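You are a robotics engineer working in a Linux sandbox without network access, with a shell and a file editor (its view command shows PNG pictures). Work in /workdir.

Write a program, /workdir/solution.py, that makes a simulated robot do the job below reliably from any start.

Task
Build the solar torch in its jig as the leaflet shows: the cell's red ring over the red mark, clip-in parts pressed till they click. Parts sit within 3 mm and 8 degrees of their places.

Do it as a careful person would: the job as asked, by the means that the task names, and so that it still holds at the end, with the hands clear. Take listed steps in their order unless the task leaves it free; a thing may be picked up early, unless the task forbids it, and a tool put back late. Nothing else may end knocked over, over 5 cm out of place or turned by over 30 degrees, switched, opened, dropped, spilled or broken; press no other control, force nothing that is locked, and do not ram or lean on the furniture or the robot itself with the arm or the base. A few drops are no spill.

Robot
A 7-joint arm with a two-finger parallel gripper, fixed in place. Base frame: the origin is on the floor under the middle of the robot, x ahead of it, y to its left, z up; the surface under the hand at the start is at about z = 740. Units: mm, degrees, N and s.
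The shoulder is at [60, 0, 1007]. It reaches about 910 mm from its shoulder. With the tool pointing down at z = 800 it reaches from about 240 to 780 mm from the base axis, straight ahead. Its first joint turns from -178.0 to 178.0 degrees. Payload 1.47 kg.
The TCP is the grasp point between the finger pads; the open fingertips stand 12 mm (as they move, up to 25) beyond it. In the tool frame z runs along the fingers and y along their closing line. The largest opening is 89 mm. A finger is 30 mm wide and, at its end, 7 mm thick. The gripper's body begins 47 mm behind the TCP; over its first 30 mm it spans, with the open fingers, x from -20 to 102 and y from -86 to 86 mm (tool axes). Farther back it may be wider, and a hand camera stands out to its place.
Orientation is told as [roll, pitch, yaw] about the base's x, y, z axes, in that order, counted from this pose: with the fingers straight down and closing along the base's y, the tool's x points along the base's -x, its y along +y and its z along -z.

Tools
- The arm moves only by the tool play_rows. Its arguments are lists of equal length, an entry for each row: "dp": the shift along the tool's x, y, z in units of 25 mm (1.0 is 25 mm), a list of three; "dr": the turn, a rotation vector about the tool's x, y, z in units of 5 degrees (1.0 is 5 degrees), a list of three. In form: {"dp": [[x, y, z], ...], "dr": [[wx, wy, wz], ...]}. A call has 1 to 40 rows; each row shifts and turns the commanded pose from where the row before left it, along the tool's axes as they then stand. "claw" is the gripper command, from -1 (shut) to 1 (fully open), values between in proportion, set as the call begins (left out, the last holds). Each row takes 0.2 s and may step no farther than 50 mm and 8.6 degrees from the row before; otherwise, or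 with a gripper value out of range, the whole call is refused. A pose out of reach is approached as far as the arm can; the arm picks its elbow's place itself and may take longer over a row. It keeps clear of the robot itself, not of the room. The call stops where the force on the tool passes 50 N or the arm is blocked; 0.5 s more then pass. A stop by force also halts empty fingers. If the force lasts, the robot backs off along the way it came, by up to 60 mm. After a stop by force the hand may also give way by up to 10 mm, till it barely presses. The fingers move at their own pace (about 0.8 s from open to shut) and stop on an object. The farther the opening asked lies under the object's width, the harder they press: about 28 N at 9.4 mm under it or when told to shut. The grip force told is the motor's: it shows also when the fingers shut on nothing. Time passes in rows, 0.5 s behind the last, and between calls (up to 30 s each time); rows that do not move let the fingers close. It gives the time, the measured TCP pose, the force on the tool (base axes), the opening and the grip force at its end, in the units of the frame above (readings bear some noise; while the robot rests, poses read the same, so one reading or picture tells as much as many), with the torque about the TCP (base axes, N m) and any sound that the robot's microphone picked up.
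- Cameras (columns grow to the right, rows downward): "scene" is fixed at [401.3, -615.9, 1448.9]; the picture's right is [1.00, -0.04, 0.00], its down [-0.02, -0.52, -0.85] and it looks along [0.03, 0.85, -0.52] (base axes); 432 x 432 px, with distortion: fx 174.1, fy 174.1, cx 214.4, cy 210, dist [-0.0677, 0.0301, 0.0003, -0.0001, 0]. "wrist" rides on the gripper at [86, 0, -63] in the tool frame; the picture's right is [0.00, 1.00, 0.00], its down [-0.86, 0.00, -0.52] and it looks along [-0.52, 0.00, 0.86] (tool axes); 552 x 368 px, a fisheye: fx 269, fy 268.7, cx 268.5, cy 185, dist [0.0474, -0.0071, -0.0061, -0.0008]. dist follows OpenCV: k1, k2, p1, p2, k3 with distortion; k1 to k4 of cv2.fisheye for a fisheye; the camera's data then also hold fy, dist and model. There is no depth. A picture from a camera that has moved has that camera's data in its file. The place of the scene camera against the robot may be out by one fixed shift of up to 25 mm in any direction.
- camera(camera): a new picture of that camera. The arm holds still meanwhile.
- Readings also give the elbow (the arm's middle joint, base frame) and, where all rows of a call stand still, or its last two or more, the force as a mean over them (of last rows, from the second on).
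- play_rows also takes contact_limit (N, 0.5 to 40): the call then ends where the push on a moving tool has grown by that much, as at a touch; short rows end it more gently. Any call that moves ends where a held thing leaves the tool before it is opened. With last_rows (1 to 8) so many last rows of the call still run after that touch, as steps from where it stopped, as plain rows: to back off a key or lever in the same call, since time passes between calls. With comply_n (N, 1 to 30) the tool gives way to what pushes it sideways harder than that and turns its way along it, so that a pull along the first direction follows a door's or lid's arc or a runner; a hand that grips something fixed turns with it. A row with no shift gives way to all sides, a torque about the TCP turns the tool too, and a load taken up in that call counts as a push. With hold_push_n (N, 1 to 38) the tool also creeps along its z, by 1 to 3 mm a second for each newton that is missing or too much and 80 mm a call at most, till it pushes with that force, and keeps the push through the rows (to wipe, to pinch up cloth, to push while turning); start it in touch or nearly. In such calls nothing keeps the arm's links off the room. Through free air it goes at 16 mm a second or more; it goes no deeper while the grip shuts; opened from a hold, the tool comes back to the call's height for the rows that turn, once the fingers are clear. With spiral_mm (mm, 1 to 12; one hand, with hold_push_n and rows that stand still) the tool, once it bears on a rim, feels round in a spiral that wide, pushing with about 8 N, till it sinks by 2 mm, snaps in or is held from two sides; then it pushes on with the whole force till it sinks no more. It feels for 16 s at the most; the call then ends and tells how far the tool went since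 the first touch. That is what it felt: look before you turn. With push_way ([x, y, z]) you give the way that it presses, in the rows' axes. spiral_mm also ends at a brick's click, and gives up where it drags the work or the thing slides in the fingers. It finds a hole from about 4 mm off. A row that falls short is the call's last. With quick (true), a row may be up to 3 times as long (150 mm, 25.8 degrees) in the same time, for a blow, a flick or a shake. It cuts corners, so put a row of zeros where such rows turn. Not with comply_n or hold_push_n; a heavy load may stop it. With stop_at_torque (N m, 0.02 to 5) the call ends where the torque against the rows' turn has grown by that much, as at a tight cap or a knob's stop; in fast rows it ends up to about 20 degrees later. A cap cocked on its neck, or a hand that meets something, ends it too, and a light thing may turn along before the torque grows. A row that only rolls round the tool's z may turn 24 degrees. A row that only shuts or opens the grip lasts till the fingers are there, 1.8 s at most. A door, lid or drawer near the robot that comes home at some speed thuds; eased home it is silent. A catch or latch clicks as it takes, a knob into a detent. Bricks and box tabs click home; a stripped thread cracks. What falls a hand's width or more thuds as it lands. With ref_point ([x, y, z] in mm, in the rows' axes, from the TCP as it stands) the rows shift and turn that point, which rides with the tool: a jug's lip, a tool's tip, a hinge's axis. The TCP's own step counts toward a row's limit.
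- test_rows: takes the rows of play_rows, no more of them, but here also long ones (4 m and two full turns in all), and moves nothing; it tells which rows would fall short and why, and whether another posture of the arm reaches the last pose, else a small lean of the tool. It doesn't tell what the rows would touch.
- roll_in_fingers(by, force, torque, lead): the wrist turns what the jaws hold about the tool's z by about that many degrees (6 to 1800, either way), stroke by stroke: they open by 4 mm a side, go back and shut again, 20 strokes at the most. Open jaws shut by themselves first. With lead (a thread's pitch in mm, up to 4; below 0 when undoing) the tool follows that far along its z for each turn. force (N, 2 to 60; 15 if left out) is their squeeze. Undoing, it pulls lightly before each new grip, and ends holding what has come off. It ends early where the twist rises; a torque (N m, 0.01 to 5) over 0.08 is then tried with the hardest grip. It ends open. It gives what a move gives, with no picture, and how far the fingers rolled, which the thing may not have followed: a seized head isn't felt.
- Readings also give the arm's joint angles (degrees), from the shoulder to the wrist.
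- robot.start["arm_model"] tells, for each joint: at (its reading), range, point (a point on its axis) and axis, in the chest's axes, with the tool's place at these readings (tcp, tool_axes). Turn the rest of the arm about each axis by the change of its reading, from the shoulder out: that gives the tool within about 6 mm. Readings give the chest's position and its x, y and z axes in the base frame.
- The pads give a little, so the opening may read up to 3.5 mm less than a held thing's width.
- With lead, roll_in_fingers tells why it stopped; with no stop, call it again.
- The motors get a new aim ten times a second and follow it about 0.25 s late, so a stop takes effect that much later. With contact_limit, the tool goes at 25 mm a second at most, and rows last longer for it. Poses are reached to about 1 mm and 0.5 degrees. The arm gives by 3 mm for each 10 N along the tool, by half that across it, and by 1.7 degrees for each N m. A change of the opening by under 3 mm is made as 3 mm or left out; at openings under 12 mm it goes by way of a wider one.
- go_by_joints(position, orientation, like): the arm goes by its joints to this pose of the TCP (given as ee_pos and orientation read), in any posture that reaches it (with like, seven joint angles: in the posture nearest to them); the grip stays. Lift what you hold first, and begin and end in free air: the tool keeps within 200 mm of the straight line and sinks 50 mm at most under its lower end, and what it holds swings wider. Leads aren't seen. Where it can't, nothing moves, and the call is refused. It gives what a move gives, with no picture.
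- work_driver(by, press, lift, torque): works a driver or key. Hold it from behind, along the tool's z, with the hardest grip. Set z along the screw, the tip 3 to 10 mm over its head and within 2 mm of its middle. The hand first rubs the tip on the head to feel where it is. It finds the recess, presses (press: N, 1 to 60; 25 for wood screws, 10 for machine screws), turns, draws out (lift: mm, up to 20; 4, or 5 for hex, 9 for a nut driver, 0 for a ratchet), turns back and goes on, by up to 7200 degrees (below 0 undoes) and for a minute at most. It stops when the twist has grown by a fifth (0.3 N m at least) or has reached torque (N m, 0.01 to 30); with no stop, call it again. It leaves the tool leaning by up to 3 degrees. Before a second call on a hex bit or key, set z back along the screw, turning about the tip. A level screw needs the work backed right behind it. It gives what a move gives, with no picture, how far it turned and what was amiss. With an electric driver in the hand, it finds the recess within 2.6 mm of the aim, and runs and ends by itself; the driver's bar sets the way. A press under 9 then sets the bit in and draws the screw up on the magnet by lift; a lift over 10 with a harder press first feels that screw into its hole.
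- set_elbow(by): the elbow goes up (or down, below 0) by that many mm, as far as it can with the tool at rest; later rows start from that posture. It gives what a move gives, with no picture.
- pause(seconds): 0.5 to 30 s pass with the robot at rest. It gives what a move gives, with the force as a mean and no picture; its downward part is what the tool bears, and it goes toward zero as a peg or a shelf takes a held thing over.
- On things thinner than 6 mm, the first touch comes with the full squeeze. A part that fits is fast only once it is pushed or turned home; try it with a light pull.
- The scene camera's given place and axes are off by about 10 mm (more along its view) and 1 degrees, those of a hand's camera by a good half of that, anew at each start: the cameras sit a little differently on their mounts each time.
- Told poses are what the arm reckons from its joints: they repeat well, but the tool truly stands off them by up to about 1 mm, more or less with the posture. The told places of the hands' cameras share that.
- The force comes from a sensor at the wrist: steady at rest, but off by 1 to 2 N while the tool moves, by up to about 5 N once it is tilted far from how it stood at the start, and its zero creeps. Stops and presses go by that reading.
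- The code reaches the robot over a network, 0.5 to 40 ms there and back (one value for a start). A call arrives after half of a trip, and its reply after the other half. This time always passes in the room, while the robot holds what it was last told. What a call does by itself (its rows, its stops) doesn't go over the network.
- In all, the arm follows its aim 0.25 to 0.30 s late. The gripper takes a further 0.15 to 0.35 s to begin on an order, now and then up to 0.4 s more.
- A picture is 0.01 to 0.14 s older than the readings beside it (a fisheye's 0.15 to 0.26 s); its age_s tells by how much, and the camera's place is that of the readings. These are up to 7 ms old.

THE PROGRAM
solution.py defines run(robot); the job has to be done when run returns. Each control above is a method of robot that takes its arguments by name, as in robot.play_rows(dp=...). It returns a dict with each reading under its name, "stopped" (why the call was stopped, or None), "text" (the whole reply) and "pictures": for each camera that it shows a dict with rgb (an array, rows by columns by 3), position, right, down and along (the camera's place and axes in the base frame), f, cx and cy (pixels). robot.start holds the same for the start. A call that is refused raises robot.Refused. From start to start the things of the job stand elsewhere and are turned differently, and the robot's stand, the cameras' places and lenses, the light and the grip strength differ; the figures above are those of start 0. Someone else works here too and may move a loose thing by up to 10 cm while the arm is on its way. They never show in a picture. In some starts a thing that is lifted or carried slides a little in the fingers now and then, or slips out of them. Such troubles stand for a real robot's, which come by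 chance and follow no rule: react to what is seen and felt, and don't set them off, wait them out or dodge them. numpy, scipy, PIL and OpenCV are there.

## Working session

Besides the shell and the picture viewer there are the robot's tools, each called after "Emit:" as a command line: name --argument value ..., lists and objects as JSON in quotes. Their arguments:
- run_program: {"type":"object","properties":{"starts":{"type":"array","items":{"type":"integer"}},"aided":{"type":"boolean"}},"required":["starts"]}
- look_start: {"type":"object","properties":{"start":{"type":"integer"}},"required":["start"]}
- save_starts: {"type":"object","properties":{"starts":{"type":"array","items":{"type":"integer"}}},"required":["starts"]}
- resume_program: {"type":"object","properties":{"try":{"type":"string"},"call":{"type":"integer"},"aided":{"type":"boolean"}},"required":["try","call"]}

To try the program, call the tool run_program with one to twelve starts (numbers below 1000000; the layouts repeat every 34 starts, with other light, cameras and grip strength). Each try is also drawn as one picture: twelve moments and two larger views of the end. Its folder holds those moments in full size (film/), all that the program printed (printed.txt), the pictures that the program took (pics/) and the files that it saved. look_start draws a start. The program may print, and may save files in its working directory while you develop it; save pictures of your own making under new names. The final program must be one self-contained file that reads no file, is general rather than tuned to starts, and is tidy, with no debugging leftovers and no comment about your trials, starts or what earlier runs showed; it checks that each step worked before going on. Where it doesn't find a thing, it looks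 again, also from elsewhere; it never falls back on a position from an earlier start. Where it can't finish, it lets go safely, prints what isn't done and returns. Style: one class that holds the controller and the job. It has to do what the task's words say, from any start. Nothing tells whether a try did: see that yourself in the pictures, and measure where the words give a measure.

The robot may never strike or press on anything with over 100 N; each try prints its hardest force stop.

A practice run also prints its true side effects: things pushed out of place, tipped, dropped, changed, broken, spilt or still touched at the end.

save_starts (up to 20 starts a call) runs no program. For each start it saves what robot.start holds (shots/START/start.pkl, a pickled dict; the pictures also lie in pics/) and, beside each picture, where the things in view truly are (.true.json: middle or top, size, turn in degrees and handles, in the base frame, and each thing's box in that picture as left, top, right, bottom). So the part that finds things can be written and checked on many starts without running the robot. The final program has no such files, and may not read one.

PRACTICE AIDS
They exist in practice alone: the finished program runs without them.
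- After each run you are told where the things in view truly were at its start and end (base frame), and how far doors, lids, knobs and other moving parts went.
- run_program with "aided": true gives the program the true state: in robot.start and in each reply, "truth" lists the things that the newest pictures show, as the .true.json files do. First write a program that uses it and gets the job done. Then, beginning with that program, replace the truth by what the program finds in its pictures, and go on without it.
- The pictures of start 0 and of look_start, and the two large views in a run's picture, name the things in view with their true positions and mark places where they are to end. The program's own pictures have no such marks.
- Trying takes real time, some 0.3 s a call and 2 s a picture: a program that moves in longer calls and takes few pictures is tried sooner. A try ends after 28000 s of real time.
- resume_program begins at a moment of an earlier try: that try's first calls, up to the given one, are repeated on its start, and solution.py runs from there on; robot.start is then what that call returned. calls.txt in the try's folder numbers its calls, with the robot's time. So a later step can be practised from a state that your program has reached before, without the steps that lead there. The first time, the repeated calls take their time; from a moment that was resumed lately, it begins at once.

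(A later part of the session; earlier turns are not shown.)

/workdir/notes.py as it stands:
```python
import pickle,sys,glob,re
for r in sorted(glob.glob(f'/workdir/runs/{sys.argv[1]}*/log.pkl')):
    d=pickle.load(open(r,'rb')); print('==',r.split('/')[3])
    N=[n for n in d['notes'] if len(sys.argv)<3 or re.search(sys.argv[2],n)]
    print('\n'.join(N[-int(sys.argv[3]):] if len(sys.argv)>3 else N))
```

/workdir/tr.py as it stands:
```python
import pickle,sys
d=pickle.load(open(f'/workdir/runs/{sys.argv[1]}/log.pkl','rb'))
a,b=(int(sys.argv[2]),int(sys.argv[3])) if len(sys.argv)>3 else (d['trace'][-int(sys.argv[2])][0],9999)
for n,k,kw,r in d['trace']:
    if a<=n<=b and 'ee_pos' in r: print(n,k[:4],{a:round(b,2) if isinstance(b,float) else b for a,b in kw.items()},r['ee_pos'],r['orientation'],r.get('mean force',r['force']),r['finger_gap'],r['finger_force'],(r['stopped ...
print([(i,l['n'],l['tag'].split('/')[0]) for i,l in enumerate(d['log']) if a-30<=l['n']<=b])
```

```bash
cd /workdir; python3 notes.py 031_start18; python3 tr.py 031_start18 32; python3 notes.py 031_start19 'held|lowered|top|!!'
```

```text
== 031_start18
31 looked reflector 0.76 (-17.6 6.7 28.0 y-20.7 p-31.7 r0.0)
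33 away reflector 2.5 (False, 45.6, 57.6, (-110.48546443575731, array([ 0.28, -0.11,  0.  ])))
37 last look (0.3 -0.2 -0.5 y-0.7 p-1.5 r-0.4) 0.74
55 height 0.03
59 looked green shell 0.97 (-170.5 -24.0 22.5 y87.3 p-4.2 r0.0)
59 grip green shell 4.7 (True, 39.6, 51.6, (177.5143084847124, array([-0.18, -4.2 ,  0.  ])))
63 last look (0.1 -0.2 -0.0 y-0.1 p-0.0 r-0.0) 0.9
74 held green shell -0.4 0.1 0.77
78 lowered 0 0 (-0.5 0.5 -0.1 y0.3 p-0.2 r0.1) -14.8 None
84 torch (-0.6 0.4 40.0 y0.6 p-0.0 r0.0) 0.89
84 seated green shell (-0.2 0.0 -0.1 y0.1 p-0.5 r0.0) 0.97
86 looked cell 1.0 (-64.2 92.6 18.0 y-177.4 p-0.0 r0.0)
86 grip cell 2.0 (True, 18, 30, (-87.14816084815534, array([ 0., -0.,  0.])))
90 last look (-0.3 -0.0 0.0 y0.1 p-0.0 r0.0) 0.95
99 held cell 0.2 0.0 0.87
102 lowered 0 0 (0.2 0.6 9.2 y-0.4 p0.2 r-0.2) 2.2 None
116 top cell 6.3 0.1 1
120 torch (-0.4 0.4 40.0 y0.3 p-0.0 r0.0) 0.81
120 seated cell (-0.1 -0.0 0.1 y-0.2 p0.1 r-0.0) 0.78
122 looked switch board 1.0 (3.7 139.6 22.0 y2.6 p-0.0 r0.0)
122 grip switch board 6.3 (True, 12, 24, (92.77682726504936, array([ 0., -0.,  0.])))
126 last look (0.6 -0.2 0.0 y0.1 p-0.0 r0.0) 0.96
133 held switch board -1.0 0.0 0.6
138 lowered 0 0 (-0.1 0.1 -0.0 y0.1 p-0.0 r0.2) 4.0 None
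144 torch (-0.1 0.3 40.0 y0.3 p-0.0 r0.0) 0.9
144 seated switch board (0.1 -0.4 -0.0 y-0.0 p0.1 r0.2) 0.51
150 looked reflector 0.87 (0.2 -111.3 19.9 y0.7 p-32.1 r0.0)
151 grip reflector 9.0 (True, 45.6, 57.6, (-89.09731202746663, array([-32.14,  -0.51,   0.  ])))
155 last look (-0.3 0.2 0.1 y0.0 p-0.8 r0.0) 0.6
165 held reflector -1.2 4.2 0.64
169 lowered 0 0 (0.9 0.3 5.6 y-0.1 p0.0 r-0.1) 0.0 None
176 top reflector -0.6 -0.6 0
180 torch (-0.4 0.4 40.0 y0.3 p-0.0 r0.0) 0.95
180 seated reflector (-0.5 -0.1 -0.0 y-0.1 p0.1 r0.0) 0.82
182 looked lens 0.6 (112.5 136.2 26.0 y2.5 p-0.0 r0.0)
182 grip lens 8.5 (True, 46, 58, (-87.26128549444472, array([ 0., -0.,  0.])))
186 last look (-0.0 0.1 0.0 y-0.0 p-0.0 r0.0) 0.62
193 held lens 0.4 0.0 0.54
196 lowered 0 0 (-0.1 0.6 2.7 y0.0 p-0.2 r0.1) 0.1 None
204 top lens -0.3 -0.3 0
209 top lens -0.5 -0.5 0
213 torch (-0.2 0.6 40.0 y0.5 p-0.0 r0.0) 0.93
213 seated lens (0.1 0.2 -0.0 y-0.2 p-0.6 r0.0) 0.87
215 looked yellow shell 0.69 (196.7 -37.0 0.0 y73.5 p-0.0 r0.0)
215 grip yellow shell 3.0 (True, 39.6, 51.6, (163.7203361792667, array([ 0., -0.,  0.])))
219 last look (-0.2 0.4 0.0 y0.1 p-0.0 r0.0) 0.6
231 held yellow shell 0.4 0.2 0.71
236 lowered 0 0 (-0.0 0.3 1.5 y0.1 p-0.0 r-0.3) 4.4 None
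252 top yellow shell 0.8 -0.4 1
256 torch (-0.0 0.2 40.0 y0.6 p-0.0 r0.0) 0.52
256 seated yellow shell (-1.0 0.0 -1.0 y0.1 p-0.3 r0.9) 0.7
258 looked solar panel 0.93 (-66.1 139.0 22.0 y2.5 p-0.0 r0.0)
258 grip solar panel 7.7 (True, 26, 38, (92.71957175820071, array([ 0., -0.,  0.])))
262 last look (0.5 -0.2 0.0 y0.0 p-0.0 r0.0) 0.82
271 held solar panel 1.2 0.0 0.6
277 lowered 0 0 (-0.7 0.1 1.5 y0.1 p-0.1 r-0.3) 19.0 None
292 top solar panel 0.9 -0.2 1
296 torch (-1.0 0.2 40.0 y0.5 p-0.0 r0.0) 0.44
296 seated solar panel (1.7 -0.9 0.0 y-0.1 p0.4 r-0.0) 0.82
300 looked push button 0.75 (-222.6 122.8 -0.3 y0.0 p-0.0 r0.0)
300 grip push button 3.2 (True, 13, 25, (-149.78073138902585, array([ 0., -0.,  0.])))
304 last look (0.3 0.3 0.0 y0.0 p-0.0 r0.0) 0.82
314 !! Miss the arm was stopped: stopped in row 14: the held thing left the tool; the commanded pose is now the measured one
321 looked push button 0.85 (-103.7 59.1 -0.3 y89.9 p-4.8 r-2.3)
327 looked push button 0.86 (-103.5 58.9 -0.5 y89.6 p-1.4 r-4.4)
333 looked push button 0.85 (-103.2 59.0 -0.5 y89.9 p-3.5 r-5.7)
333 grip push button -1.6 (False, 13, 25, (179.9161836767057, array([-5.65, -3.5 ,  0.  ])))
333 !! Trouble the fingers have no room at the push button
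290 play {} [556.7, 114.5, 823.7] [-1.1, -0.1, 90.9] [-0.39, 0.19, 19.59] 0.0 22.2  snap
291 play {} [556.8, 114.6, 823.6] [-1.3, -0.1, 90.8] [-1.99, -0.68, 26.31] 0.0 21.5  
292 play {} [556.9, 114.7, 825.6] [0.1, 0.1, 90.8] [-0.29, -0.22, -0.66] 0.0 21.0  
293 play {} [556.7, 114.7, 839.3] [0.1, 0.1, 90.8] [-0.44, -0.07, -0.59] 0.0 21.3  
294 play {'claw': 1.0} [556.7, 114.7, 839.3] [0.1, 0.1, 90.8] [-0.4, -0.03, -0.62] 88.9 0.0  
295 play {} [556.8, 79.2, 860.1] [0.1, 0.1, 90.8] [-0.28, -0.33, -0.43] 88.9 0.1  
297 play {} [678.1, 327.6, 861.1] [-0.2, 0.0, 90.2] [-0.12, 0.22, -0.31] 88.9 0.1  
299 play {} [678.0, 274.4, 861.1] [0.1, 0.2, -89.8] [-0.34, 0.0, -0.64] 88.9 0.1  
301 play {'claw': -0.44} [678.1, 274.4, 861.1] [0.1, 0.2, -89.8] [-0.32, -0.04, -0.68] 25.2 0.0  
302 play {} [678.3, 300.5, 859.6] [0.0, -0.1, -149.7] [-0.32, -0.24, -0.31] 25.2 0.0  
303 play {} [679.3, 301.4, 812.7] [0.0, -0.1, -149.7] [-0.55, 0.1, -0.41] 25.2 0.2  
305 play {'contact_limit': 3.0} [678.5, 300.5, 773.8] [0.0, -0.1, -149.7] [-0.57, 0.28, -0.42] 25.2 0.1  
306 play {} [678.0, 300.6, 774.5] [0.3, 0.3, -150.2] [-0.35, -0.23, -0.44] 25.2 0.1  
307 play {} [678.8, 301.6, 773.7] [-0.1, -0.1, -149.7] [-0.58, -0.2, -0.45] 25.2 0.0  
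308 play {} [678.7, 300.3, 774.3] [-0.1, -0.1, -149.8] [-0.72, 0.07, -0.47] 25.2 0.1  
309 play {} [678.9, 301.3, 774.6] [0.0, -0.1, -149.9] [-0.58, 0.0, -0.64] 25.2 0.0  
310 play {'contact_limit': 3.0} [679.2, 301.4, 767.9] [0.0, -0.1, -149.9] [-0.62, -0.01, -0.09] 25.2 0.1  
311 play {'claw': -0.8} [678.8, 301.4, 767.7] [0.0, -0.1, -149.4] [-0.62, 0.02, -0.28] 13.0 16.7  
312 play {} [678.8, 301.4, 767.8] [0.0, -0.1, -149.4] [-0.59, 0.1, -0.42] 13.0 16.3  
313 play {} [677.9, 301.1, 792.9] [0.0, 0.0, -148.8] [-0.58, -0.13, -0.48] 13.0 16.3  
314 play {} [603.4, 154.9, 858.9] [-0.4, 0.0, 137.2] [-0.8, -0.2, -0.6] 9.4 0.2 stopped in row 14: the held thing left the tool; the commanded pose is 
315 play {'claw': 1.0} [603.2, 154.7, 858.7] [-0.4, 0.0, 137.2] [-0.65, 0.09, -0.52] 88.9 0.1  
316 play {} [605.7, 160.7, 860.1] [0.0, 0.0, 65.3] [-0.61, -0.24, -0.6] 88.9 0.0  
318 play {} [597.0, 155.2, 859.8] [0.0, 0.1, -179.9] [-0.58, -0.08, -0.67] 88.9 0.2  
320 play {} [606.4, 149.7, 860.3] [-0.1, 0.0, -64.9] [-0.63, 0.02, -0.58] 88.9 0.0  
322 play {} [617.6, 176.3, 859.8] [-0.1, 0.0, -64.9] [-0.44, 0.12, -0.73] 88.9 0.0  
324 play {} [609.5, 181.4, 860.1] [-0.3, 0.0, -179.6] [-0.61, 0.12, -0.77] 88.9 0.1  
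326 play {} [618.8, 187.4, 860.2] [-0.2, 0.2, 65.2] [-0.43, 0.04, -0.43] 88.9 0.1  
328 play {} [617.5, 187.0, 860.1] [-0.1, -0.3, 65.2] [-0.64, 0.17, -0.43] 88.9 0.0  
330 play {} [609.5, 181.6, 859.6] [0.4, -0.2, -179.8] [-0.74, 0.25, -0.69] 88.9 0.0  
332 play {} [617.7, 175.9, 860.5] [0.1, 0.3, -64.7] [-0.63, 0.31, -0.58] 88.9 0.2  
334 play {} [617.7, 175.9, 910.5] [0.1, 0.3, -64.7] [-0.84, 0.13, -0.59] 88.9 0.0  
[(43, 262, 'pick'), (44, 271, 'check_held'), (45, 296, 'view_of'), (46, 298, 'view_of'), (47, 300, 'view_of'), (48, 304, 'pick'), (49, 317, 'view_of'), (50, 319, 'view_of'), (51, 321, 'view_of'), (52, 323, 'view_of'), (53, 325, 'view_of'), (54, 327, 'view_of'), (55, 329, 'view_of'), (56, 331, 'view_of'), (57, 333, 'view_of')]
== 031_start19
66 held green shell -0.6 0.4 0.84
71 lowered 0 0 (0.2 0.3 0.1 y0.1 p-0.2 r-0.1) -14.8 None
92 held cell -0.1 0.0 0.93
97 lowered 0 0 (-0.4 0.8 10.9 y0.0 p0.2 r-0.0) 2.4 None
109 top cell 6.5 -0.1 1
129 held switch board -0.2 0.0 0.57
137 lowered 0 0 (-1.0 0.3 0.4 y0.0 p0.2 r0.1) 4.6 None
161 held reflector 0.1 1.4 0.68
165 lowered 0 0 (0.0 0.1 3.2 y-0.1 p-0.1 r0.2) -0.0 None
173 top reflector -0.7 -0.7 0
193 held lens 0.3 0.0 0.63
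199 lowered 0 0 (0.1 0.4 3.3 y0.1 p0.4 r-0.2) -0.2 None
206 top lens -0.2 -0.2 0
211 top lens -0.7 -0.7 0
228 held yellow shell 1.9 1.2 0.81
235 lowered 0 0 (0.2 0.4 3.2 y0.1 p0.0 r0.3) 5.8 None
249 top yellow shell 0.6 -0.4 1
268 held solar panel 0.8 0.0 0.66
271 lowered 0 0 (-0.4 0.2 1.3 y-0.3 p0.2 r-0.2) 18.9 None
285 top solar panel 1.0 -0.1 1
304 held push button 0.6 0.0 0.4
308 lowered 0 0 (0.3 -0.3 1.0 y0.1 p0.1 r-0.1) 22.3 None
321 top push button 0.9 0.1 1
```

View /workdir/runs/031_start18/film.png

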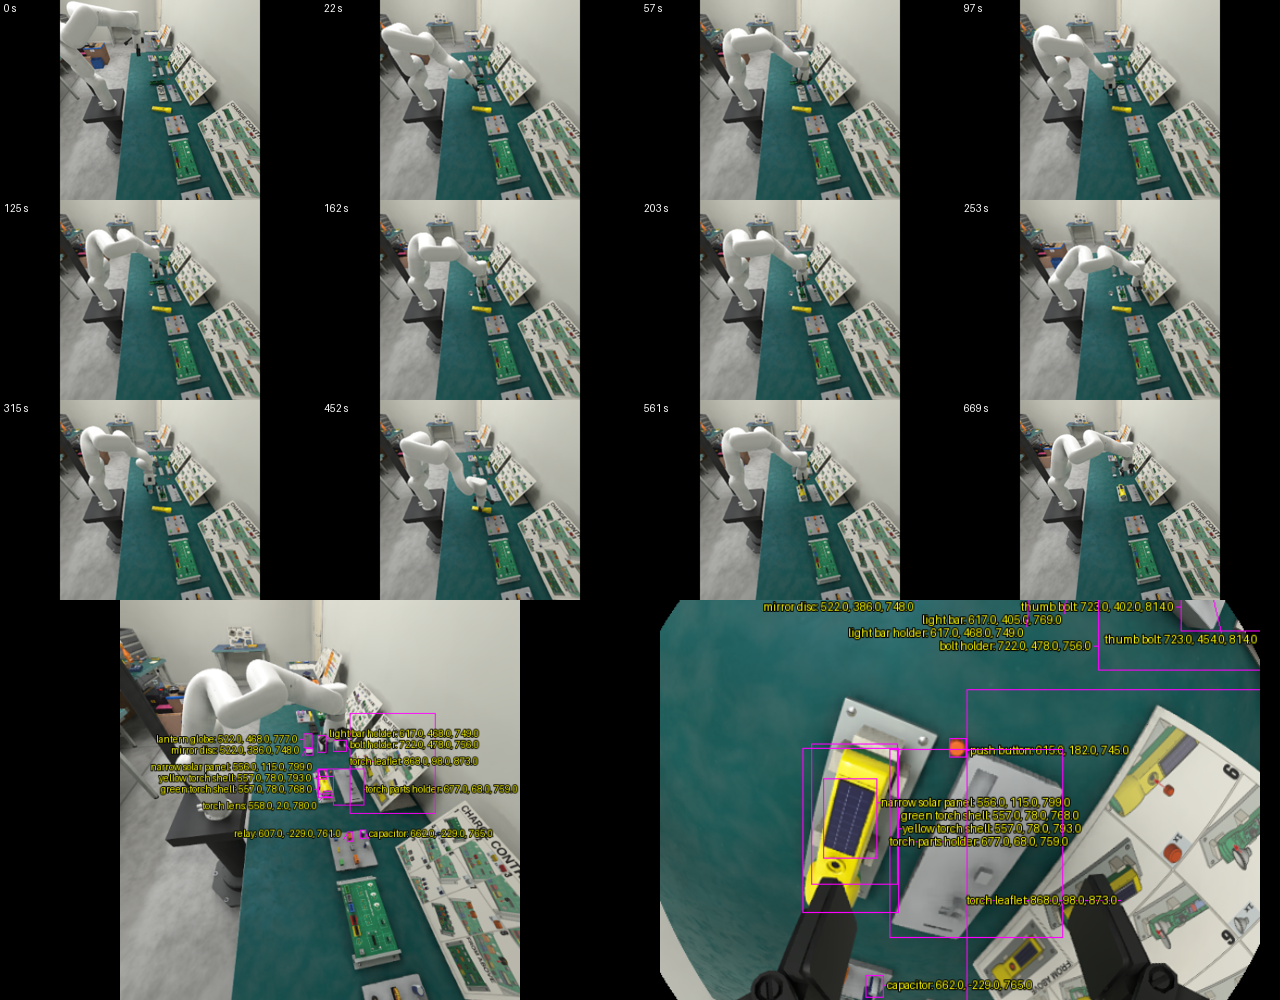

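Emit:
run_program --starts '[23,24,25,26,27,28,29,30,31,32,33]' --aided true

```text
start 23: the program ran to its end; ended at 695 s after 354 calls; force stops 0; side effects: none; picture: runs/032_start23/film.png
truly, at the start (base frame, mm): green torch shell middle [237.0, -568.0, 751.0], turned -104.0 degrees; switch board middle [24.0, -678.0, 769.0], turned -171.0 degrees; reflector cup middle [109.0, -451.0, 753.0], turned 9.0 degrees; torch lens middle [-85.0, -688.0, 766.0], turned -171.0 degrees; torch cell middle [86.0, -623.0, 758.0], turned 9.0 degrees; yellow torch shell middle [-179.0, -631.0, 753.0], turned 100.0 degrees; narrow solar panel middle [93.0, -669.0, 764.0], turned -171.0 degrees; mirror disc middle [336.0, -472.0, 748.0], turned -180.0 degrees; lantern globe middle [418.0, -472.0, 777.0], turned 180.0 degrees; light bar middle [354.0, -567.0, 769.0], turned -180.0 degrees; light bar middle [396.0, -567.0, 769.0], turned -180.0 degrees; thumb bolt middle [351.0, -673.0, 814.0], turned -180.0 degrees; lamp core middle [493.0, -472.0, 759.0], turned -172.0 degrees; light bar middle [438.0, -567.0, 769.0], turned -180.0 degrees; light bar holder middle [417.0, -567.0, 749.0], turned -180.0 degrees; thumb bolt middle [403.0, -673.0, 814.0], turned -180.0 degrees
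truly, at the end (base frame, mm): yellow torch shell middle [28.0, -507.0, 793.0], turned -179.0 degrees; narrow solar panel middle [65.0, -507.0, 799.0], turned -179.0 degrees; push button middle [13.0, -507.0, 802.0], turned 91.0 degrees; torch parts holder middle [16.0, -660.0, 759.0], turned -171.0 degrees; torch leaflet middle [45.0, -847.0, 873.0], turned 179.0 degrees; blue terminal block middle [-279.0, -502.0, 755.0], turned 180.0 degrees; relay middle [-280.0, -557.0, 761.0], turned 180.0 degrees; mirror disc middle [336.0, -472.0, 748.0], turned -180.0 degrees; capacitor middle [-280.0, -612.0, 765.0], turned -180.0 degrees; light bar middle [354.0, -567.0, 769.0], turned -180.0 degrees; thumb bolt middle [351.0, -673.0, 814.0], turned -180.0 degrees; grey terminal block middle [-329.0, -557.0, 755.0], turned 180.0 degrees; light bar middle [396.0, -567.0, 769.0], turned -180.0 degrees; component holder middle [-330.0, -557.0, 746.0], turned -180.0 degrees; capacitor middle [-330.0, -612.0, 765.0], turned 0.0 degrees; lantern globe middle [418.0, -472.0, 777.0], turned 180.0 degrees
The torch is built.

start 24: the program ran to its end; ended at 691 s after 358 calls; force stops 0; side effects: none; picture: runs/032_start24/film.png
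truly, at the start (base frame, mm): green torch shell middle [532.0, 304.0, 751.0], turned -3.0 degrees; switch board middle [717.0, 68.0, 769.0], turned -101.0 degrees; reflector cup middle [614.0, -27.0, 753.0], turned -109.0 degrees; torch lens middle [688.0, -37.0, 766.0], turned -101.0 degrees; torch cell middle [687.0, 146.0, 758.0], turned 79.0 degrees; yellow torch shell middle [533.0, -126.0, 753.0], turned -178.0 degrees; narrow solar panel middle [733.0, 137.0, 764.0], turned -101.0 degrees; push button middle [519.0, 129.0, 753.0], turned 82.0 degrees; blue terminal block middle [552.0, -229.0, 755.0], turned -90.0 degrees; yellow fuse middle [552.0, -279.0, 755.0], turned -90.0 degrees; green terminal block middle [552.0, -330.0, 755.0], turned 90.0 degrees; relay middle [607.0, -230.0, 761.0], turned -90.0 degrees; grey terminal block middle [607.0, -279.0, 755.0], turned -90.0 degrees; relay middle [607.0, -330.0, 761.0], turned 90.0 degrees; component holder middle [607.0, -280.0, 746.0], turned -90.0 degrees; capacitor middle [662.0, -230.0, 765.0], turned -90.0 degrees
truly, at the end (base frame, mm): green torch shell middle [558.0, 77.0, 768.0], turned -90.0 degrees; yellow torch shell middle [558.0, 77.0, 793.0], turned -89.0 degrees; narrow solar panel middle [557.0, 114.0, 799.0], turned -89.0 degrees; push button middle [558.0, 63.0, 802.0], turned -19.0 degrees; torch parts holder middle [696.0, 67.0, 759.0], turned -101.0 degrees; torch leaflet middle [890.0, 112.0, 873.0], turned -92.0 degrees; mirror disc middle [522.0, 386.0, 748.0], turned -90.0 degrees; light bar middle [617.0, 404.0, 769.0], turned -90.0 degrees; thumb bolt middle [723.0, 401.0, 814.0], turned -90.0 degrees; component holder middle [607.0, -280.0, 746.0], turned -90.0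 degrees; light bar middle [617.0, 446.0, 769.0], turned -90.0 degrees; lantern globe middle [522.0, 468.0, 777.0], turned -90.0 degrees; thumb bolt middle [723.0, 453.0, 814.0], turned -90.0 degrees; light bar holder middle [617.0, 467.0, 749.0], turned -90.0 degrees; light bar middle [617.0, 488.0, 769.0], turned -90.0 degrees
Trying again: the arm was stopped: stopped in row 17: the held thing left the tool; the commanded pose is now the measured one.
Trying again: the yellow shell is no longer where it was.
The torch is built.

start 25: the program ran to its end; ended at 670 s after 330 calls; force stops 0; side effects: none; picture: runs/032_start25/film.png
truly, at the start (base frame, mm): green torch shell middle [620.0, 406.0, 751.0], turned -5.0 degrees; switch board middle [741.0, 183.0, 769.0], turned -91.0 degrees; reflector cup middle [589.0, 209.0, 761.0], turned 22.0 degrees; torch lens middle [731.0, 74.0, 766.0], turned -91.0 degrees; torch cell middle [697.0, 254.0, 758.0], turned 89.0 degrees; yellow torch shell middle [692.0, -25.0, 753.0], turned -21.0 degrees; narrow solar panel middle [744.0, 253.0, 764.0], turned -91.0 degrees; mirror disc middle [572.0, 486.0, 748.0], turned -90.0 degrees; lantern globe middle [572.0, 568.0, 777.0], turned -90.0 degrees; light bar middle [667.0, 505.0, 769.0], turned -90.0 degrees
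truly, at the end (base frame, mm): green torch shell middle [607.0, 178.0, 768.0], turned -90.0 degrees; yellow torch shell middle [607.0, 178.0, 793.0], turned -91.0 degrees; narrow solar panel middle [771.0, 252.0, 751.0], turned -91.0 degrees; push button middle [790.0, 148.0, 745.0], turned 5.0 degrees; torch parts holder middle [720.0, 178.0, 759.0], turned -91.0 degrees; torch leaflet middle [933.0, 157.0, 873.0], turned -90.0 degrees; blue terminal block middle [602.0, -129.0, 755.0], turned -90.0 degrees; relay middle [657.0, -129.0, 761.0], turned -90.0 degrees; capacitor middle [712.0, -129.0, 765.0], turned -90.0 degrees; mirror disc middle [572.0, 486.0, 748.0], turned -90.0 degrees; light bar middle [667.0, 505.0, 769.0], turned -90.0 degrees; thumb bolt middle [773.0, 502.0, 814.0], turned -90.0 degrees; yellow fuse middle [602.0, -179.0, 755.0], turned -90.0 degrees; grey terminal block middle [657.0, -179.0, 755.0], turned -90.0 degrees; component holder middle [657.0, -179.0, 746.0], turned -90.0 degrees; capacitor middle [712.0, -179.0, 765.0], turned 90.0 degrees
Trying again: the fingers did not get hold of the solar panel.
Stopped: the solar panel was not found. Not fitted: solar panel, push button.

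start 26: the program ran to its end; ended at 720 s after 348 calls; force stops 0; side effects: none; picture: runs/032_start26/film.png
truly, at the start (base frame, mm): green torch shell middle [322.0, -548.0, 751.0], turned -101.0 degrees; switch board middle [69.0, -695.0, 769.0], turned -180.0 degrees; reflector cup middle [72.0, -463.0, 759.0], turned 86.0 degrees; torch lens middle [-40.0, -688.0, 766.0], turned -180.0 degrees; torch cell middle [139.0, -650.0, 758.0], turned 0.0 degrees; yellow torch shell middle [-69.0, -415.0, 753.0], turned 57.0 degrees; narrow solar panel middle [139.0, -696.0, 764.0], turned -180.0 degrees; push button middle [12.0, -642.0, 759.0], turned 104.0 degrees; mirror disc middle [436.0, -472.0, 748.0], turned -180.0 degrees; lantern globe middle [518.0, -472.0, 777.0], turned 180.0 degrees; light bar middle [454.0, -567.0, 769.0], turned -180.0 degrees; light bar middle [496.0, -567.0, 769.0], turned -180.0 degrees; lamp core middle [593.0, -472.0, 759.0], turned -172.0 degrees; light bar middle [538.0, -567.0, 769.0], turned -180.0 degrees; light bar holder middle [517.0, -567.0, 749.0], turned -180.0 degrees; thumb bolt middle [451.0, -673.0, 814.0], turned -180.0 degrees
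truly, at the end (base frame, mm): green torch shell middle [128.0, -508.0, 768.0], turned -180.0 degrees; yellow torch shell middle [128.0, -508.0, 793.0], turned -180.0 degrees; narrow solar panel middle [165.0, -508.0, 799.0], turned 180.0 degrees; push button middle [113.0, -508.0, 802.0], turned 88.0 degrees; torch parts holder middle [64.0, -675.0, 759.0], turned -180.0 degrees; torch leaflet middle [128.0, -841.0, 873.0], turned 180.0 degrees; blue terminal block middle [-179.0, -502.0, 755.0], turned 180.0 degrees; mirror disc middle [436.0, -472.0, 748.0], turned -180.0 degrees; relay middle [-180.0, -557.0, 761.0], turned 180.0 degrees; capacitor middle [-180.0, -612.0, 765.0], turned -180.0 degrees; light bar middle [454.0, -567.0, 769.0], turned -180.0 degrees; thumb bolt middle [451.0, -673.0, 814.0], turned -180.0 degrees; yellow fuse middle [-229.0, -502.0, 755.0], turned 180.0 degrees; grey terminal block middle [-229.0, -557.0, 755.0], turned 180.0 degrees; light bar middle [496.0, -567.0, 769.0], turned -180.0 degrees; component holder middle [-230.0, -557.0, 746.0], turned -180.0 degrees
The torch is built.

start 27: the program ran to its end; ended at 732 s after 357 calls; force stops 0; side effects: none; picture: runs/032_start27/film.png
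truly, at the start (base frame, mm): green torch shell middle [607.0, 302.0, 751.0], turned -9.0 degrees; switch board middle [692.0, 123.0, 769.0], turned -86.0 degrees; reflector cup middle [629.0, 7.0, 762.0], turned -179.0 degrees; torch cell middle [643.0, 189.0, 758.0], turned 94.0 degrees; yellow torch shell middle [625.0, -101.0, 753.0], turned 0.0 degrees; narrow solar panel middle [689.0, 192.0, 764.0], turned -86.0 degrees; yellow fuse middle [552.0, -229.0, 755.0], turned -90.0 degrees; blue terminal block middle [552.0, -179.0, 755.0], turned -90.0 degrees; green terminal block middle [552.0, -280.0, 755.0], turned 90.0 degrees; relay middle [607.0, -180.0, 761.0], turned -90.0 degrees; grey terminal block middle [607.0, -229.0, 755.0], turned -90.0 degrees; relay middle [607.0, -280.0, 761.0], turned 90.0 degrees; component holder middle [607.0, -230.0, 746.0], turned -90.0 degrees; capacitor middle [662.0, -180.0, 765.0], turned -90.0 degrees; capacitor middle [662.0, -230.0, 765.0], turned 90.0 degrees
truly, at the end (base frame, mm): green torch shell middle [557.0, 127.0, 768.0], turned -90.0 degrees; torch lens middle [557.0, 52.0, 780.0], turned -90.0 degrees; yellow torch shell middle [557.0, 127.0, 793.0], turned -90.0 degrees; narrow solar panel middle [557.0, 164.0, 799.0], turned -90.0 degrees; push button middle [557.0, 113.0, 802.0], turned -138.0 degrees; torch parts holder middle [672.0, 116.0, 759.0], turned -86.0 degrees; torch leaflet middle [891.0, 127.0, 873.0], turned -90.0 degrees; blue terminal block middle [552.0, -179.0, 755.0], turned -90.0 degrees; relay middle [607.0, -180.0, 761.0], turned -90.0 degrees; mirror disc middle [522.0, 436.0, 748.0], turned -90.0 degrees; capacitor middle [662.0, -180.0, 765.0], turned -90.0 degrees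; light bar middle [617.0, 454.0, 769.0], turned -90.0 degrees; thumb bolt middle [723.0, 451.0, 814.0], turned -90.0 degrees; grey terminal block middle [607.0, -229.0, 755.0], turned -90.0 degrees; light bar middle [617.0, 496.0, 769.0], turned -90.0 degrees; component holder middle [607.0, -230.0, 746.0], turned -90.0 degrees
Trying again: the yellow shell is no longer where it was.
The torch is built.

start 28: the program ran to its end; ended at 407 s after 201 calls; force stops 0; side effects: none; picture: runs/032_start28/film.png
truly, at the start (base frame, mm): green torch shell middle [208.0, -466.0, 751.0], turned -107.0 degrees; switch board middle [34.0, -683.0, 769.0], turned 177.0 degrees; reflector cup middle [273.0, -608.0, 753.0], turned -93.0 degrees; torch lens middle [-74.0, -668.0, 766.0], turned 177.0 degrees; torch cell middle [107.0, -642.0, 758.0], turned -3.0 degrees; yellow torch shell middle [-130.0, -437.0, 753.0], turned -132.0 degrees; narrow solar panel middle [104.0, -689.0, 764.0], turned 177.0 degrees; push button middle [-117.0, -603.0, 745.0], turned -63.0 degrees; mirror disc middle [336.0, -472.0, 748.0], turned -180.0 degrees; thumb bolt middle [351.0, -673.0, 814.0], turned -180.0 degrees; light bar middle [354.0, -567.0, 769.0], turned -180.0 degrees; lantern globe middle [418.0, -472.0, 777.0], turned 180.0 degrees; torch parts holder middle [30.0, -662.0, 759.0], turned 177.0 degrees
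truly, at the end (base frame, mm): green torch shell middle [27.0, -507.0, 768.0], turned -179.0 degrees; switch board middle [12.0, -507.0, 786.0], turned -179.0 degrees; reflector cup middle [-53.0, -670.0, 767.0], turned 177.0 degrees; torch lens middle [-67.0, -673.0, 774.0], turned 176.0 degrees; torch cell middle [67.0, -507.0, 774.0], turned -179.0 degrees; yellow torch shell middle [-130.0, -437.0, 753.0], turned -132.0 degrees; narrow solar panel middle [104.0, -689.0, 764.0], turned 177.0 degrees; push button middle [-117.0, -603.0, 745.0], turned -63.0 degrees; torch parts holder middle [30.0, -662.0, 759.0], turned 177.0 degrees; torch leaflet middle [27.0, -841.0, 873.0], turned -180.0 degrees; thumb bolt middle [351.0, -673.0, 814.0], turned -180.0 degrees; light bar middle [354.0, -567.0, 769.0], turned -180.0 degrees; mirror disc middle [336.0, -472.0, 748.0], turned -180.0 degrees; relay middle [-280.0, -557.0, 761.0], turned 180.0 degrees; capacitor middle [-280.0, -612.0, 765.0], turned -180.0 degrees; blue terminal block middle [-279.0, -502.0, 755.0], turned 180.0 degrees
Trying again: the lens met something over its seat.
Stopped: the fingers have no room at the lens. Not fitted: lens, yellow shell, solar panel, push button.

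start 29: the program ran to its end; ended at 658 s after 332 calls; force stops 0; side effects: none; picture: runs/032_start29/film.png
truly, at the start (base frame, mm): green torch shell middle [526.0, 195.0, 751.0], turned -11.0 degrees; switch board middle [767.0, 33.0, 769.0], turned -90.0 degrees; reflector cup middle [688.0, -8.0, 753.0], turned -116.0 degrees; torch lens middle [759.0, -76.0, 766.0], turned -90.0 degrees; torch cell middle [723.0, 103.0, 758.0], turned 90.0 degrees; yellow torch shell middle [688.0, -155.0, 753.0], turned -10.0 degrees; narrow solar panel middle [769.0, 103.0, 764.0], turned -90.0 degrees; blue terminal block middle [602.0, -279.0, 755.0], turned -90.0 degrees; relay middle [657.0, -279.0, 761.0], turned -90.0 degrees; yellow fuse middle [602.0, -329.0, 755.0], turned -90.0 degrees
truly, at the end (base frame, mm): green torch shell middle [608.0, 28.0, 768.0], turned -90.0 degrees; yellow torch shell middle [608.0, 28.0, 793.0], turned -89.0 degrees; narrow solar panel middle [607.0, 65.0, 799.0], turned -90.0 degrees; push button middle [608.0, 14.0, 802.0], turned 41.0 degrees; torch parts holder middle [747.0, 28.0, 759.0], turned -90.0 degrees; torch leaflet middle [907.0, -97.0, 873.0], turned -90.0 degrees; relay middle [657.0, -279.0, 761.0], turned -90.0 degrees; mirror disc middle [572.0, 336.0, 748.0], turned -90.0 degrees; capacitor middle [712.0, -279.0, 765.0], turned -90.0 degrees; light bar middle [667.0, 355.0, 769.0], turned -90.0 degrees; thumb bolt middle [773.0, 352.0, 814.0], turned -90.0 degrees; light bar middle [667.0, 397.0, 769.0], turned -90.0 degrees; component holder middle [657.0, -329.0, 746.0], turned -90.0 degrees; capacitor middle [712.0, -329.0, 765.0], turned 90.0 degrees; lantern globe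 middle [572.0, 418.0, 777.0], turned -90.0 degrees; thumb bolt middle [773.0, 404.0, 814.0], turned -90.0 degrees
The torch is built.

start 30: the program ran to its end; ended at 659 s after 330 calls; force stops 0; side effects: none; picture: runs/032_start30/film.png
truly, at the start (base frame, mm): green torch shell middle [592.0, 262.0, 751.0], turned -2.0 degrees; switch board middle [717.0, 83.0, 769.0], turned -90.0 degrees; reflector cup middle [552.0, 100.0, 761.0], turned -87.0 degrees; torch lens middle [709.0, -26.0, 766.0], turned -90.0 degrees; torch cell middle [673.0, 153.0, 758.0], turned 90.0 degrees; yellow torch shell middle [540.0, -103.0, 753.0], turned 8.0 degrees; narrow solar panel middle [719.0, 153.0, 764.0], turned -90.0 degrees; push button middle [712.0, -136.0, 745.0], turned -39.0 degrees; mirror disc middle [522.0, 386.0, 748.0], turned -90.0 degrees; lantern globe middle [522.0, 468.0, 777.0], turned -90.0 degrees; light bar middle [617.0, 404.0, 769.0], turned -90.0 degrees; thumb bolt middle [723.0, 401.0, 814.0], turned -90.0 degrees; light bar middle [617.0, 446.0, 769.0], turned -90.0 degrees; thumb bolt middle [723.0, 453.0, 814.0], turned -90.0 degrees; light bar middle [617.0, 488.0, 769.0], turned -90.0 degrees; lamp core middle [522.0, 543.0, 759.0], turned -82.0 degrees
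truly, at the end (base frame, mm): green torch shell middle [557.0, 78.0, 768.0], turned -90.0 degrees; yellow torch shell middle [557.0, 78.0, 793.0], turned -90.0 degrees; narrow solar panel middle [557.0, 115.0, 799.0], turned -90.0 degrees; push button middle [557.0, 63.0, 802.0], turned -115.0 degrees; torch parts holder middle [697.0, 77.0, 759.0], turned -90.0 degrees; torch leaflet middle [882.0, -11.0, 873.0], turned -92.0 degrees; relay middle [607.0, -230.0, 761.0], turned -90.0 degrees; mirror disc middle [522.0, 386.0, 748.0], turned -90.0 degrees; capacitor middle [662.0, -230.0, 765.0], turned -90.0 degrees; light bar middle [617.0, 404.0, 769.0], turned -90.0 degrees; grey terminal block middle [607.0, -279.0, 755.0], turned -90.0 degrees; light bar middle [617.0, 446.0, 769.0], turned -90.0 degrees; component holder middle [607.0, -280.0, 746.0], turned -90.0 degrees; capacitor middle [662.0, -280.0, 765.0], turned 90.0 degrees; lantern globe middle [522.0, 468.0, 777.0], turned -90.0 degrees; thumb bolt middle [723.0, 453.0, 814.0], turned -90.0 degrees
The torch is built.

start 31: the program ran to its end; ended at 404 s after 199 calls; force stops 0; side effects: none; picture: runs/032_start31/film.png
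truly, at the start (base frame, mm): green torch shell middle [557.0, 210.0, 751.0], turned 8.0 degrees; switch board middle [785.0, -14.0, 769.0], turned -83.0 degrees; reflector cup middle [683.0, 25.0, 753.0], turned -65.0 degrees; torch lens middle [790.0, -123.0, 766.0], turned -83.0 degrees; torch cell middle [732.0, 50.0, 758.0], turned 97.0 degrees; yellow torch shell middle [525.0, -171.0, 753.0], turned 10.0 degrees; narrow solar panel middle [778.0, 56.0, 764.0], turned -83.0 degrees
truly, at the end (base frame, mm): green torch shell middle [607.0, 27.0, 768.0], turned -90.0 degrees; switch board middle [608.0, 13.0, 786.0], turned -90.0 degrees; reflector cup middle [608.0, -30.0, 780.0], turned -90.0 degrees; torch lens middle [790.0, -123.0, 766.0], turned -83.0 degrees; torch cell middle [607.0, 67.0, 774.0], turned -90.0 degrees; yellow torch shell middle [525.0, -171.0, 753.0], turned 10.0 degrees; narrow solar panel middle [778.0, 56.0, 764.0], turned -83.0 degrees; torch parts holder middle [765.0, -21.0, 759.0], turned -83.0 degrees; capacitor middle [712.0, -279.0, 765.0], turned -90.0 degrees; torch leaflet middle [941.0, 28.0, 873.0], turned -90.0 degrees; relay middle [657.0, -279.0, 761.0], turned -90.0 degrees; capacitor middle [712.0, -329.0, 765.0], turned 90.0 degrees; grey terminal block middle [657.0, -329.0, 755.0], turned -90.0 degrees; component holder middle [657.0, -329.0, 746.0], turned -90.0 degrees; yellow fuse middle [602.0, -329.0, 755.0], turned -90.0 degrees; relay middle [657.0, -379.0, 761.0], turned 90.0 degrees
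Stopped: row 1 steps farther than a row can; nothing moved. Not fitted: lens, yellow shell, solar panel, push button.

start 32: the program ran to its end; ended at 702 s after 353 calls; force stops 0; side effects: none; picture: runs/032_start32/film.png
truly, at the start (base frame, mm): green torch shell middle [611.0, 314.0, 751.0], turned 8.0 degrees; switch board middle [717.0, 133.0, 769.0], turned -90.0 degrees; reflector cup middle [616.0, 46.0, 753.0], turned -92.0 degrees; torch lens middle [709.0, 24.0, 766.0], turned -90.0 degrees; torch cell middle [673.0, 203.0, 758.0], turned 90.0 degrees; yellow torch shell middle [531.0, -63.0, 753.0], turned 179.0 degrees; narrow solar panel middle [719.0, 203.0, 764.0], turned -90.0 degrees; push button middle [676.0, -56.0, 745.0], turned -86.0 degrees; blue terminal block middle [552.0, -179.0, 755.0], turned -90.0 degrees; yellow fuse middle [552.0, -229.0, 755.0], turned -90.0 degrees; green terminal block middle [552.0, -280.0, 755.0], turned 90.0 degrees; relay middle [607.0, -180.0, 761.0], turned -90.0 degrees; grey terminal block middle [607.0, -229.0, 755.0], turned -90.0 degrees; relay middle [607.0, -280.0, 761.0], turned 90.0 degrees; component holder middle [607.0, -230.0, 746.0], turned -90.0 degrees; capacitor middle [662.0, -180.0, 765.0], turned -90.0 degrees
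truly, at the end (base frame, mm): green torch shell middle [558.0, 127.0, 768.0], turned -90.0 degrees; yellow torch shell middle [558.0, 127.0, 793.0], turned -90.0 degrees; narrow solar panel middle [558.0, 164.0, 799.0], turned -90.0 degrees; push button middle [558.0, 112.0, 802.0], turned -165.0 degrees; torch parts holder middle [697.0, 127.0, 759.0], turned -90.0 degrees; torch leaflet middle [895.0, 135.0, 873.0], turned -91.0 degrees; mirror disc middle [522.0, 436.0, 748.0], turned -90.0 degrees; light bar middle [617.0, 454.0, 769.0], turned -90.0 degrees; thumb bolt middle [723.0, 451.0, 814.0], turned -90.0 degrees; light bar middle [617.0, 496.0, 769.0], turned -90.0 degrees; component holder middle [607.0, -230.0, 746.0], turned -90.0 degrees; lantern globe middle [522.0, 518.0, 777.0], turned -90.0 degrees; thumb bolt middle [723.0, 503.0, 814.0], turned -90.0 degrees; light bar holder middle [617.0, 517.0, 749.0], turned -90.0 degrees; light bar middle [617.0, 538.0, 769.0], turned -90.0 degrees
Trying again: the push button is no longer where it was.
The torch is built.

start 33: the program ran to its end; ended at 725 s after 365 calls; force stops 0; side effects: none; picture: runs/032_start33/film.png
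truly, at the start (base frame, mm): green torch shell middle [520.0, 256.0, 751.0], turned -19.0 degrees; switch board middle [717.0, 83.0, 769.0], turned -90.0 degrees; reflector cup middle [758.0, -71.0, 753.0], turned -109.0 degrees; torch lens middle [709.0, -26.0, 766.0], turned -90.0 degrees; torch cell middle [673.0, 153.0, 758.0], turned 90.0 degrees; yellow torch shell middle [432.0, -125.0, 753.0], turned -117.0 degrees; narrow solar panel middle [719.0, 153.0, 764.0], turned -90.0 degrees; push button middle [547.0, 91.0, 753.0], turned -96.0 degrees; yellow fuse middle [552.0, -279.0, 755.0], turned -90.0 degrees; green terminal block middle [552.0, -329.0, 755.0], turned 90.0 degrees; blue terminal block middle [552.0, -229.0, 755.0], turned -90.0 degrees; relay middle [607.0, -329.0, 761.0], turned 90.0 degrees; grey terminal block middle [607.0, -279.0, 755.0], turned -90.0 degrees; relay middle [607.0, -229.0, 761.0], turned -90.0 degrees; component holder middle [607.0, -279.0, 746.0], turned -90.0 degrees; capacitor middle [662.0, -279.0, 765.0], turned 90.0 degrees
truly, at the end (base frame, mm): green torch shell middle [558.0, 78.0, 768.0], turned -90.0 degrees; yellow torch shell middle [558.0, 78.0, 793.0], turned -89.0 degrees; narrow solar panel middle [557.0, 115.0, 799.0], turned -88.0 degrees; push button middle [558.0, 63.0, 802.0], turned 159.0 degrees; torch parts holder middle [697.0, 78.0, 759.0], turned -90.0 degrees; torch leaflet middle [889.0, 108.0, 873.0], turned -90.0 degrees; mirror disc middle [522.0, 386.0, 748.0], turned -90.0 degrees; light bar middle [617.0, 405.0, 769.0], turned -90.0 degrees; thumb bolt middle [723.0, 402.0, 814.0], turned -90.0 degrees; light bar middle [617.0, 447.0, 769.0], turned -90.0 degrees; component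 holder middle [607.0, -279.0, 746.0], turned -90.0 degrees; lantern globe middle [522.0, 468.0, 777.0], turned -90.0 degrees; thumb bolt middle [723.0, 454.0, 814.0], turned -90.0 degrees; light bar holder middle [617.0, 468.0, 749.0], turned -90.0 degrees; light bar middle [617.0, 489.0, 769.0], turned -90.0 degrees
The torch is built.
```

```bash
cd /workdir; python3 notes.py 032_start25 . 22; python3 notes.py 032_start28 . 22; python3 notes.py 032_start31 . 6; python3 tr.py 032_start31 8
```

```text
== 032_start25
222 torch (-0.1 0.5 40.0 y0.1 p-0.0 r0.0) 0.89
222 seated lens (0.8 0.3 -0.1 y-0.0 p0.1 r0.0) 0.92
224 looked yellow shell 0.58 (203.1 86.1 0.0 y68.9 p-0.0 r0.0)
224 grip yellow shell 3.0 (True, 39.6, 51.6, (158.77052491557617, array([ 0., -0.,  0.])))
228 last look (0.0 0.2 0.0 y0.0 p-0.0 r0.0) 0.6
239 held yellow shell 0.1 0.7 0.73
242 lowered 0 0 (0.2 0.4 0.9 y-0.3 p-0.0 r0.1) 3.7 None
257 top yellow shell 0.7 -0.2 1
261 torch (-0.1 0.5 40.0 y-0.6 p-0.0 r0.0) 0.58
261 seated yellow shell (-0.0 -0.1 -0.4 y-0.1 p-0.8 r0.4) 0.73
263 looked solar panel 1.0 (-74.9 135.6 22.0 y-1.0 p-0.0 r0.0)
263 grip solar panel 7.7 (True, 26, 38, (88.80352252364371, array([ 0., -0.,  0.])))
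267 last look (1.7 0.5 0.0 y-0.3 p-0.0 r0.0) 0.88
277 !! Miss the fingers did not get hold of the solar panel
281 looked solar panel 0.11 (-75.2 137.3 22.0 y-0.5 p-0.0 r0.0)
293 looked solar panel 0.56 (-76.2 158.9 4.9 y179.2 p-1.3 r-5.0)
299 looked solar panel 0.35 (328.9 119.5 0.0 y-172.5 p-5.0 r0.0)
305 looked solar panel 0.0 (-0.0 0.0 0.0 y-0.0 p-0.0 r0.0)
317 looked solar panel 0.3 (296.3 96.1 32.0 y59.9 p26.4 r-4.2)
323 looked solar panel 0.3 (329.1 119.4 2.0 y-174.1 p-0.0 r-0.0)
329 looked solar panel 0.0 (-0.0 0.0 0.0 y-0.0 p-0.0 r0.0)
329 !! Trouble the solar panel was not found
== 032_start28
128 grip reflector 3.6 (True, 45.6, 57.6, (87.28388542729041, array([-32.  ,   1.52,   0.  ])))
132 last look (0.3 -0.3 -1.2 y0.1 p0.1 r0.1) 0.82
141 held reflector 1.0 0.2 0.68
144 lowered 0 0 (0.5 0.1 3.9 y-0.3 p-0.0 r0.1) 0.4 None
151 top reflector -0.3 -0.3 0
155 torch (-0.3 0.4 40.0 y0.7 p-0.0 r0.0) 0.86
155 seated reflector (0.6 0.1 -0.1 y0.1 p-0.1 r0.0) 0.75
157 looked lens 0.57 (102.5 161.2 26.0 y-3.2 p-0.0 r0.0)
157 grip lens 8.5 (True, 46, 58, (177.24611799874953, array([ 0., -0.,  0.])))
161 last look (-0.1 -0.3 0.0 y-0.0 p-0.0 r0.0) 0.58
171 held lens -0.4 0.0 0.61
177 lowered 0 0 (-0.7 -0.2 5.8 y0.2 p0.0 r-0.3) 2.5 None
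179 held lens -0.4 0.0 0.58
181 !! Miss the lens met something over its seat
190 looked lens 0.54 (0.2 42.2 19.3 y98.6 p36.3 r0.0)
192 looked lens 0.97 (-64.5 127.1 25.5 y-94.0 p46.6 r0.0)
194 looked lens 0.42 (-24.6 32.9 12.7 y89.5 p47.8 r0.0)
196 looked lens 0.97 (-65.2 116.7 33.8 y-93.1 p50.0 r0.0)
198 looked lens 0.6 (-26.1 41.0 18.6 y-89.1 p-45.2 r0.0)
200 looked lens 0.31 (-26.7 39.2 18.6 y-89.1 p-45.2 r0.0)
200 grip lens -inf None
200 !! Trouble the fingers have no room at the lens
== 032_start31
185 top reflector -0.5 -0.5 0
189 torch (-0.2 0.3 40.0 y0.5 p-0.0 r0.0) 0.82
189 seated reflector (-0.1 -0.0 -0.1 y-0.0 p-0.1 r-0.0) 0.75
191 looked lens 0.6 (148.7 183.6 26.0 y7.1 p-0.0 r0.0)
191 grip lens 8.5 (True, 46, 58, (-83.16459848483424, array([ 0., -0.,  0.])))
195 last look (1.0 0.0 0.0 y-0.0 p-0.0 r0.0) 0.55
188 play {} [606.6, 29.7, 859.5] [0.1, -0.2, 90.0] [-0.18, -0.52, -0.16] 88.7 0.1  
190 play {} [769.9, -104.8, 860.6] [0.2, 0.1, -101.8] [-0.1, -0.5, -0.2] 88.7 0.1  
192 play {'claw': 0.3} [769.8, -104.8, 860.4] [0.1, 0.1, -101.9] [0.14, -0.73, -0.21] 58.0 0.0  
193 play {} [769.3, -107.1, 859.5] [0.1, 0.0, -100.9] [-0.4, -0.5, -0.3] 58.0 0.0  
194 play {} [770.4, -109.4, 858.2] [0.3, 0.0, -99.4] [0.1, 0.0, 0.4] 58.0 0.0  
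196 play {'contact_limit': 3.0} [771.1, -112.5, 846.5] [0.3, -0.1, -96.6] [0.0, -0.4, 0.2] 58.0 0.0  
197 play {'claw': 1.0} [771.0, -112.6, 846.5] [0.3, -0.1, -96.6] [0.05, -0.37, 0.13] 88.7 0.0  
198 play {} [768.9, -112.9, 863.1] [0.3, -0.1, -96.6] [-0.1, -0.6, 0.1] 88.7 0.1  
[(31, 162, 'pick'), (32, 172, 'check_held'), (33, 189, 'view_of'), (34, 191, 'view_of'), (35, 195, 'pick')]
```

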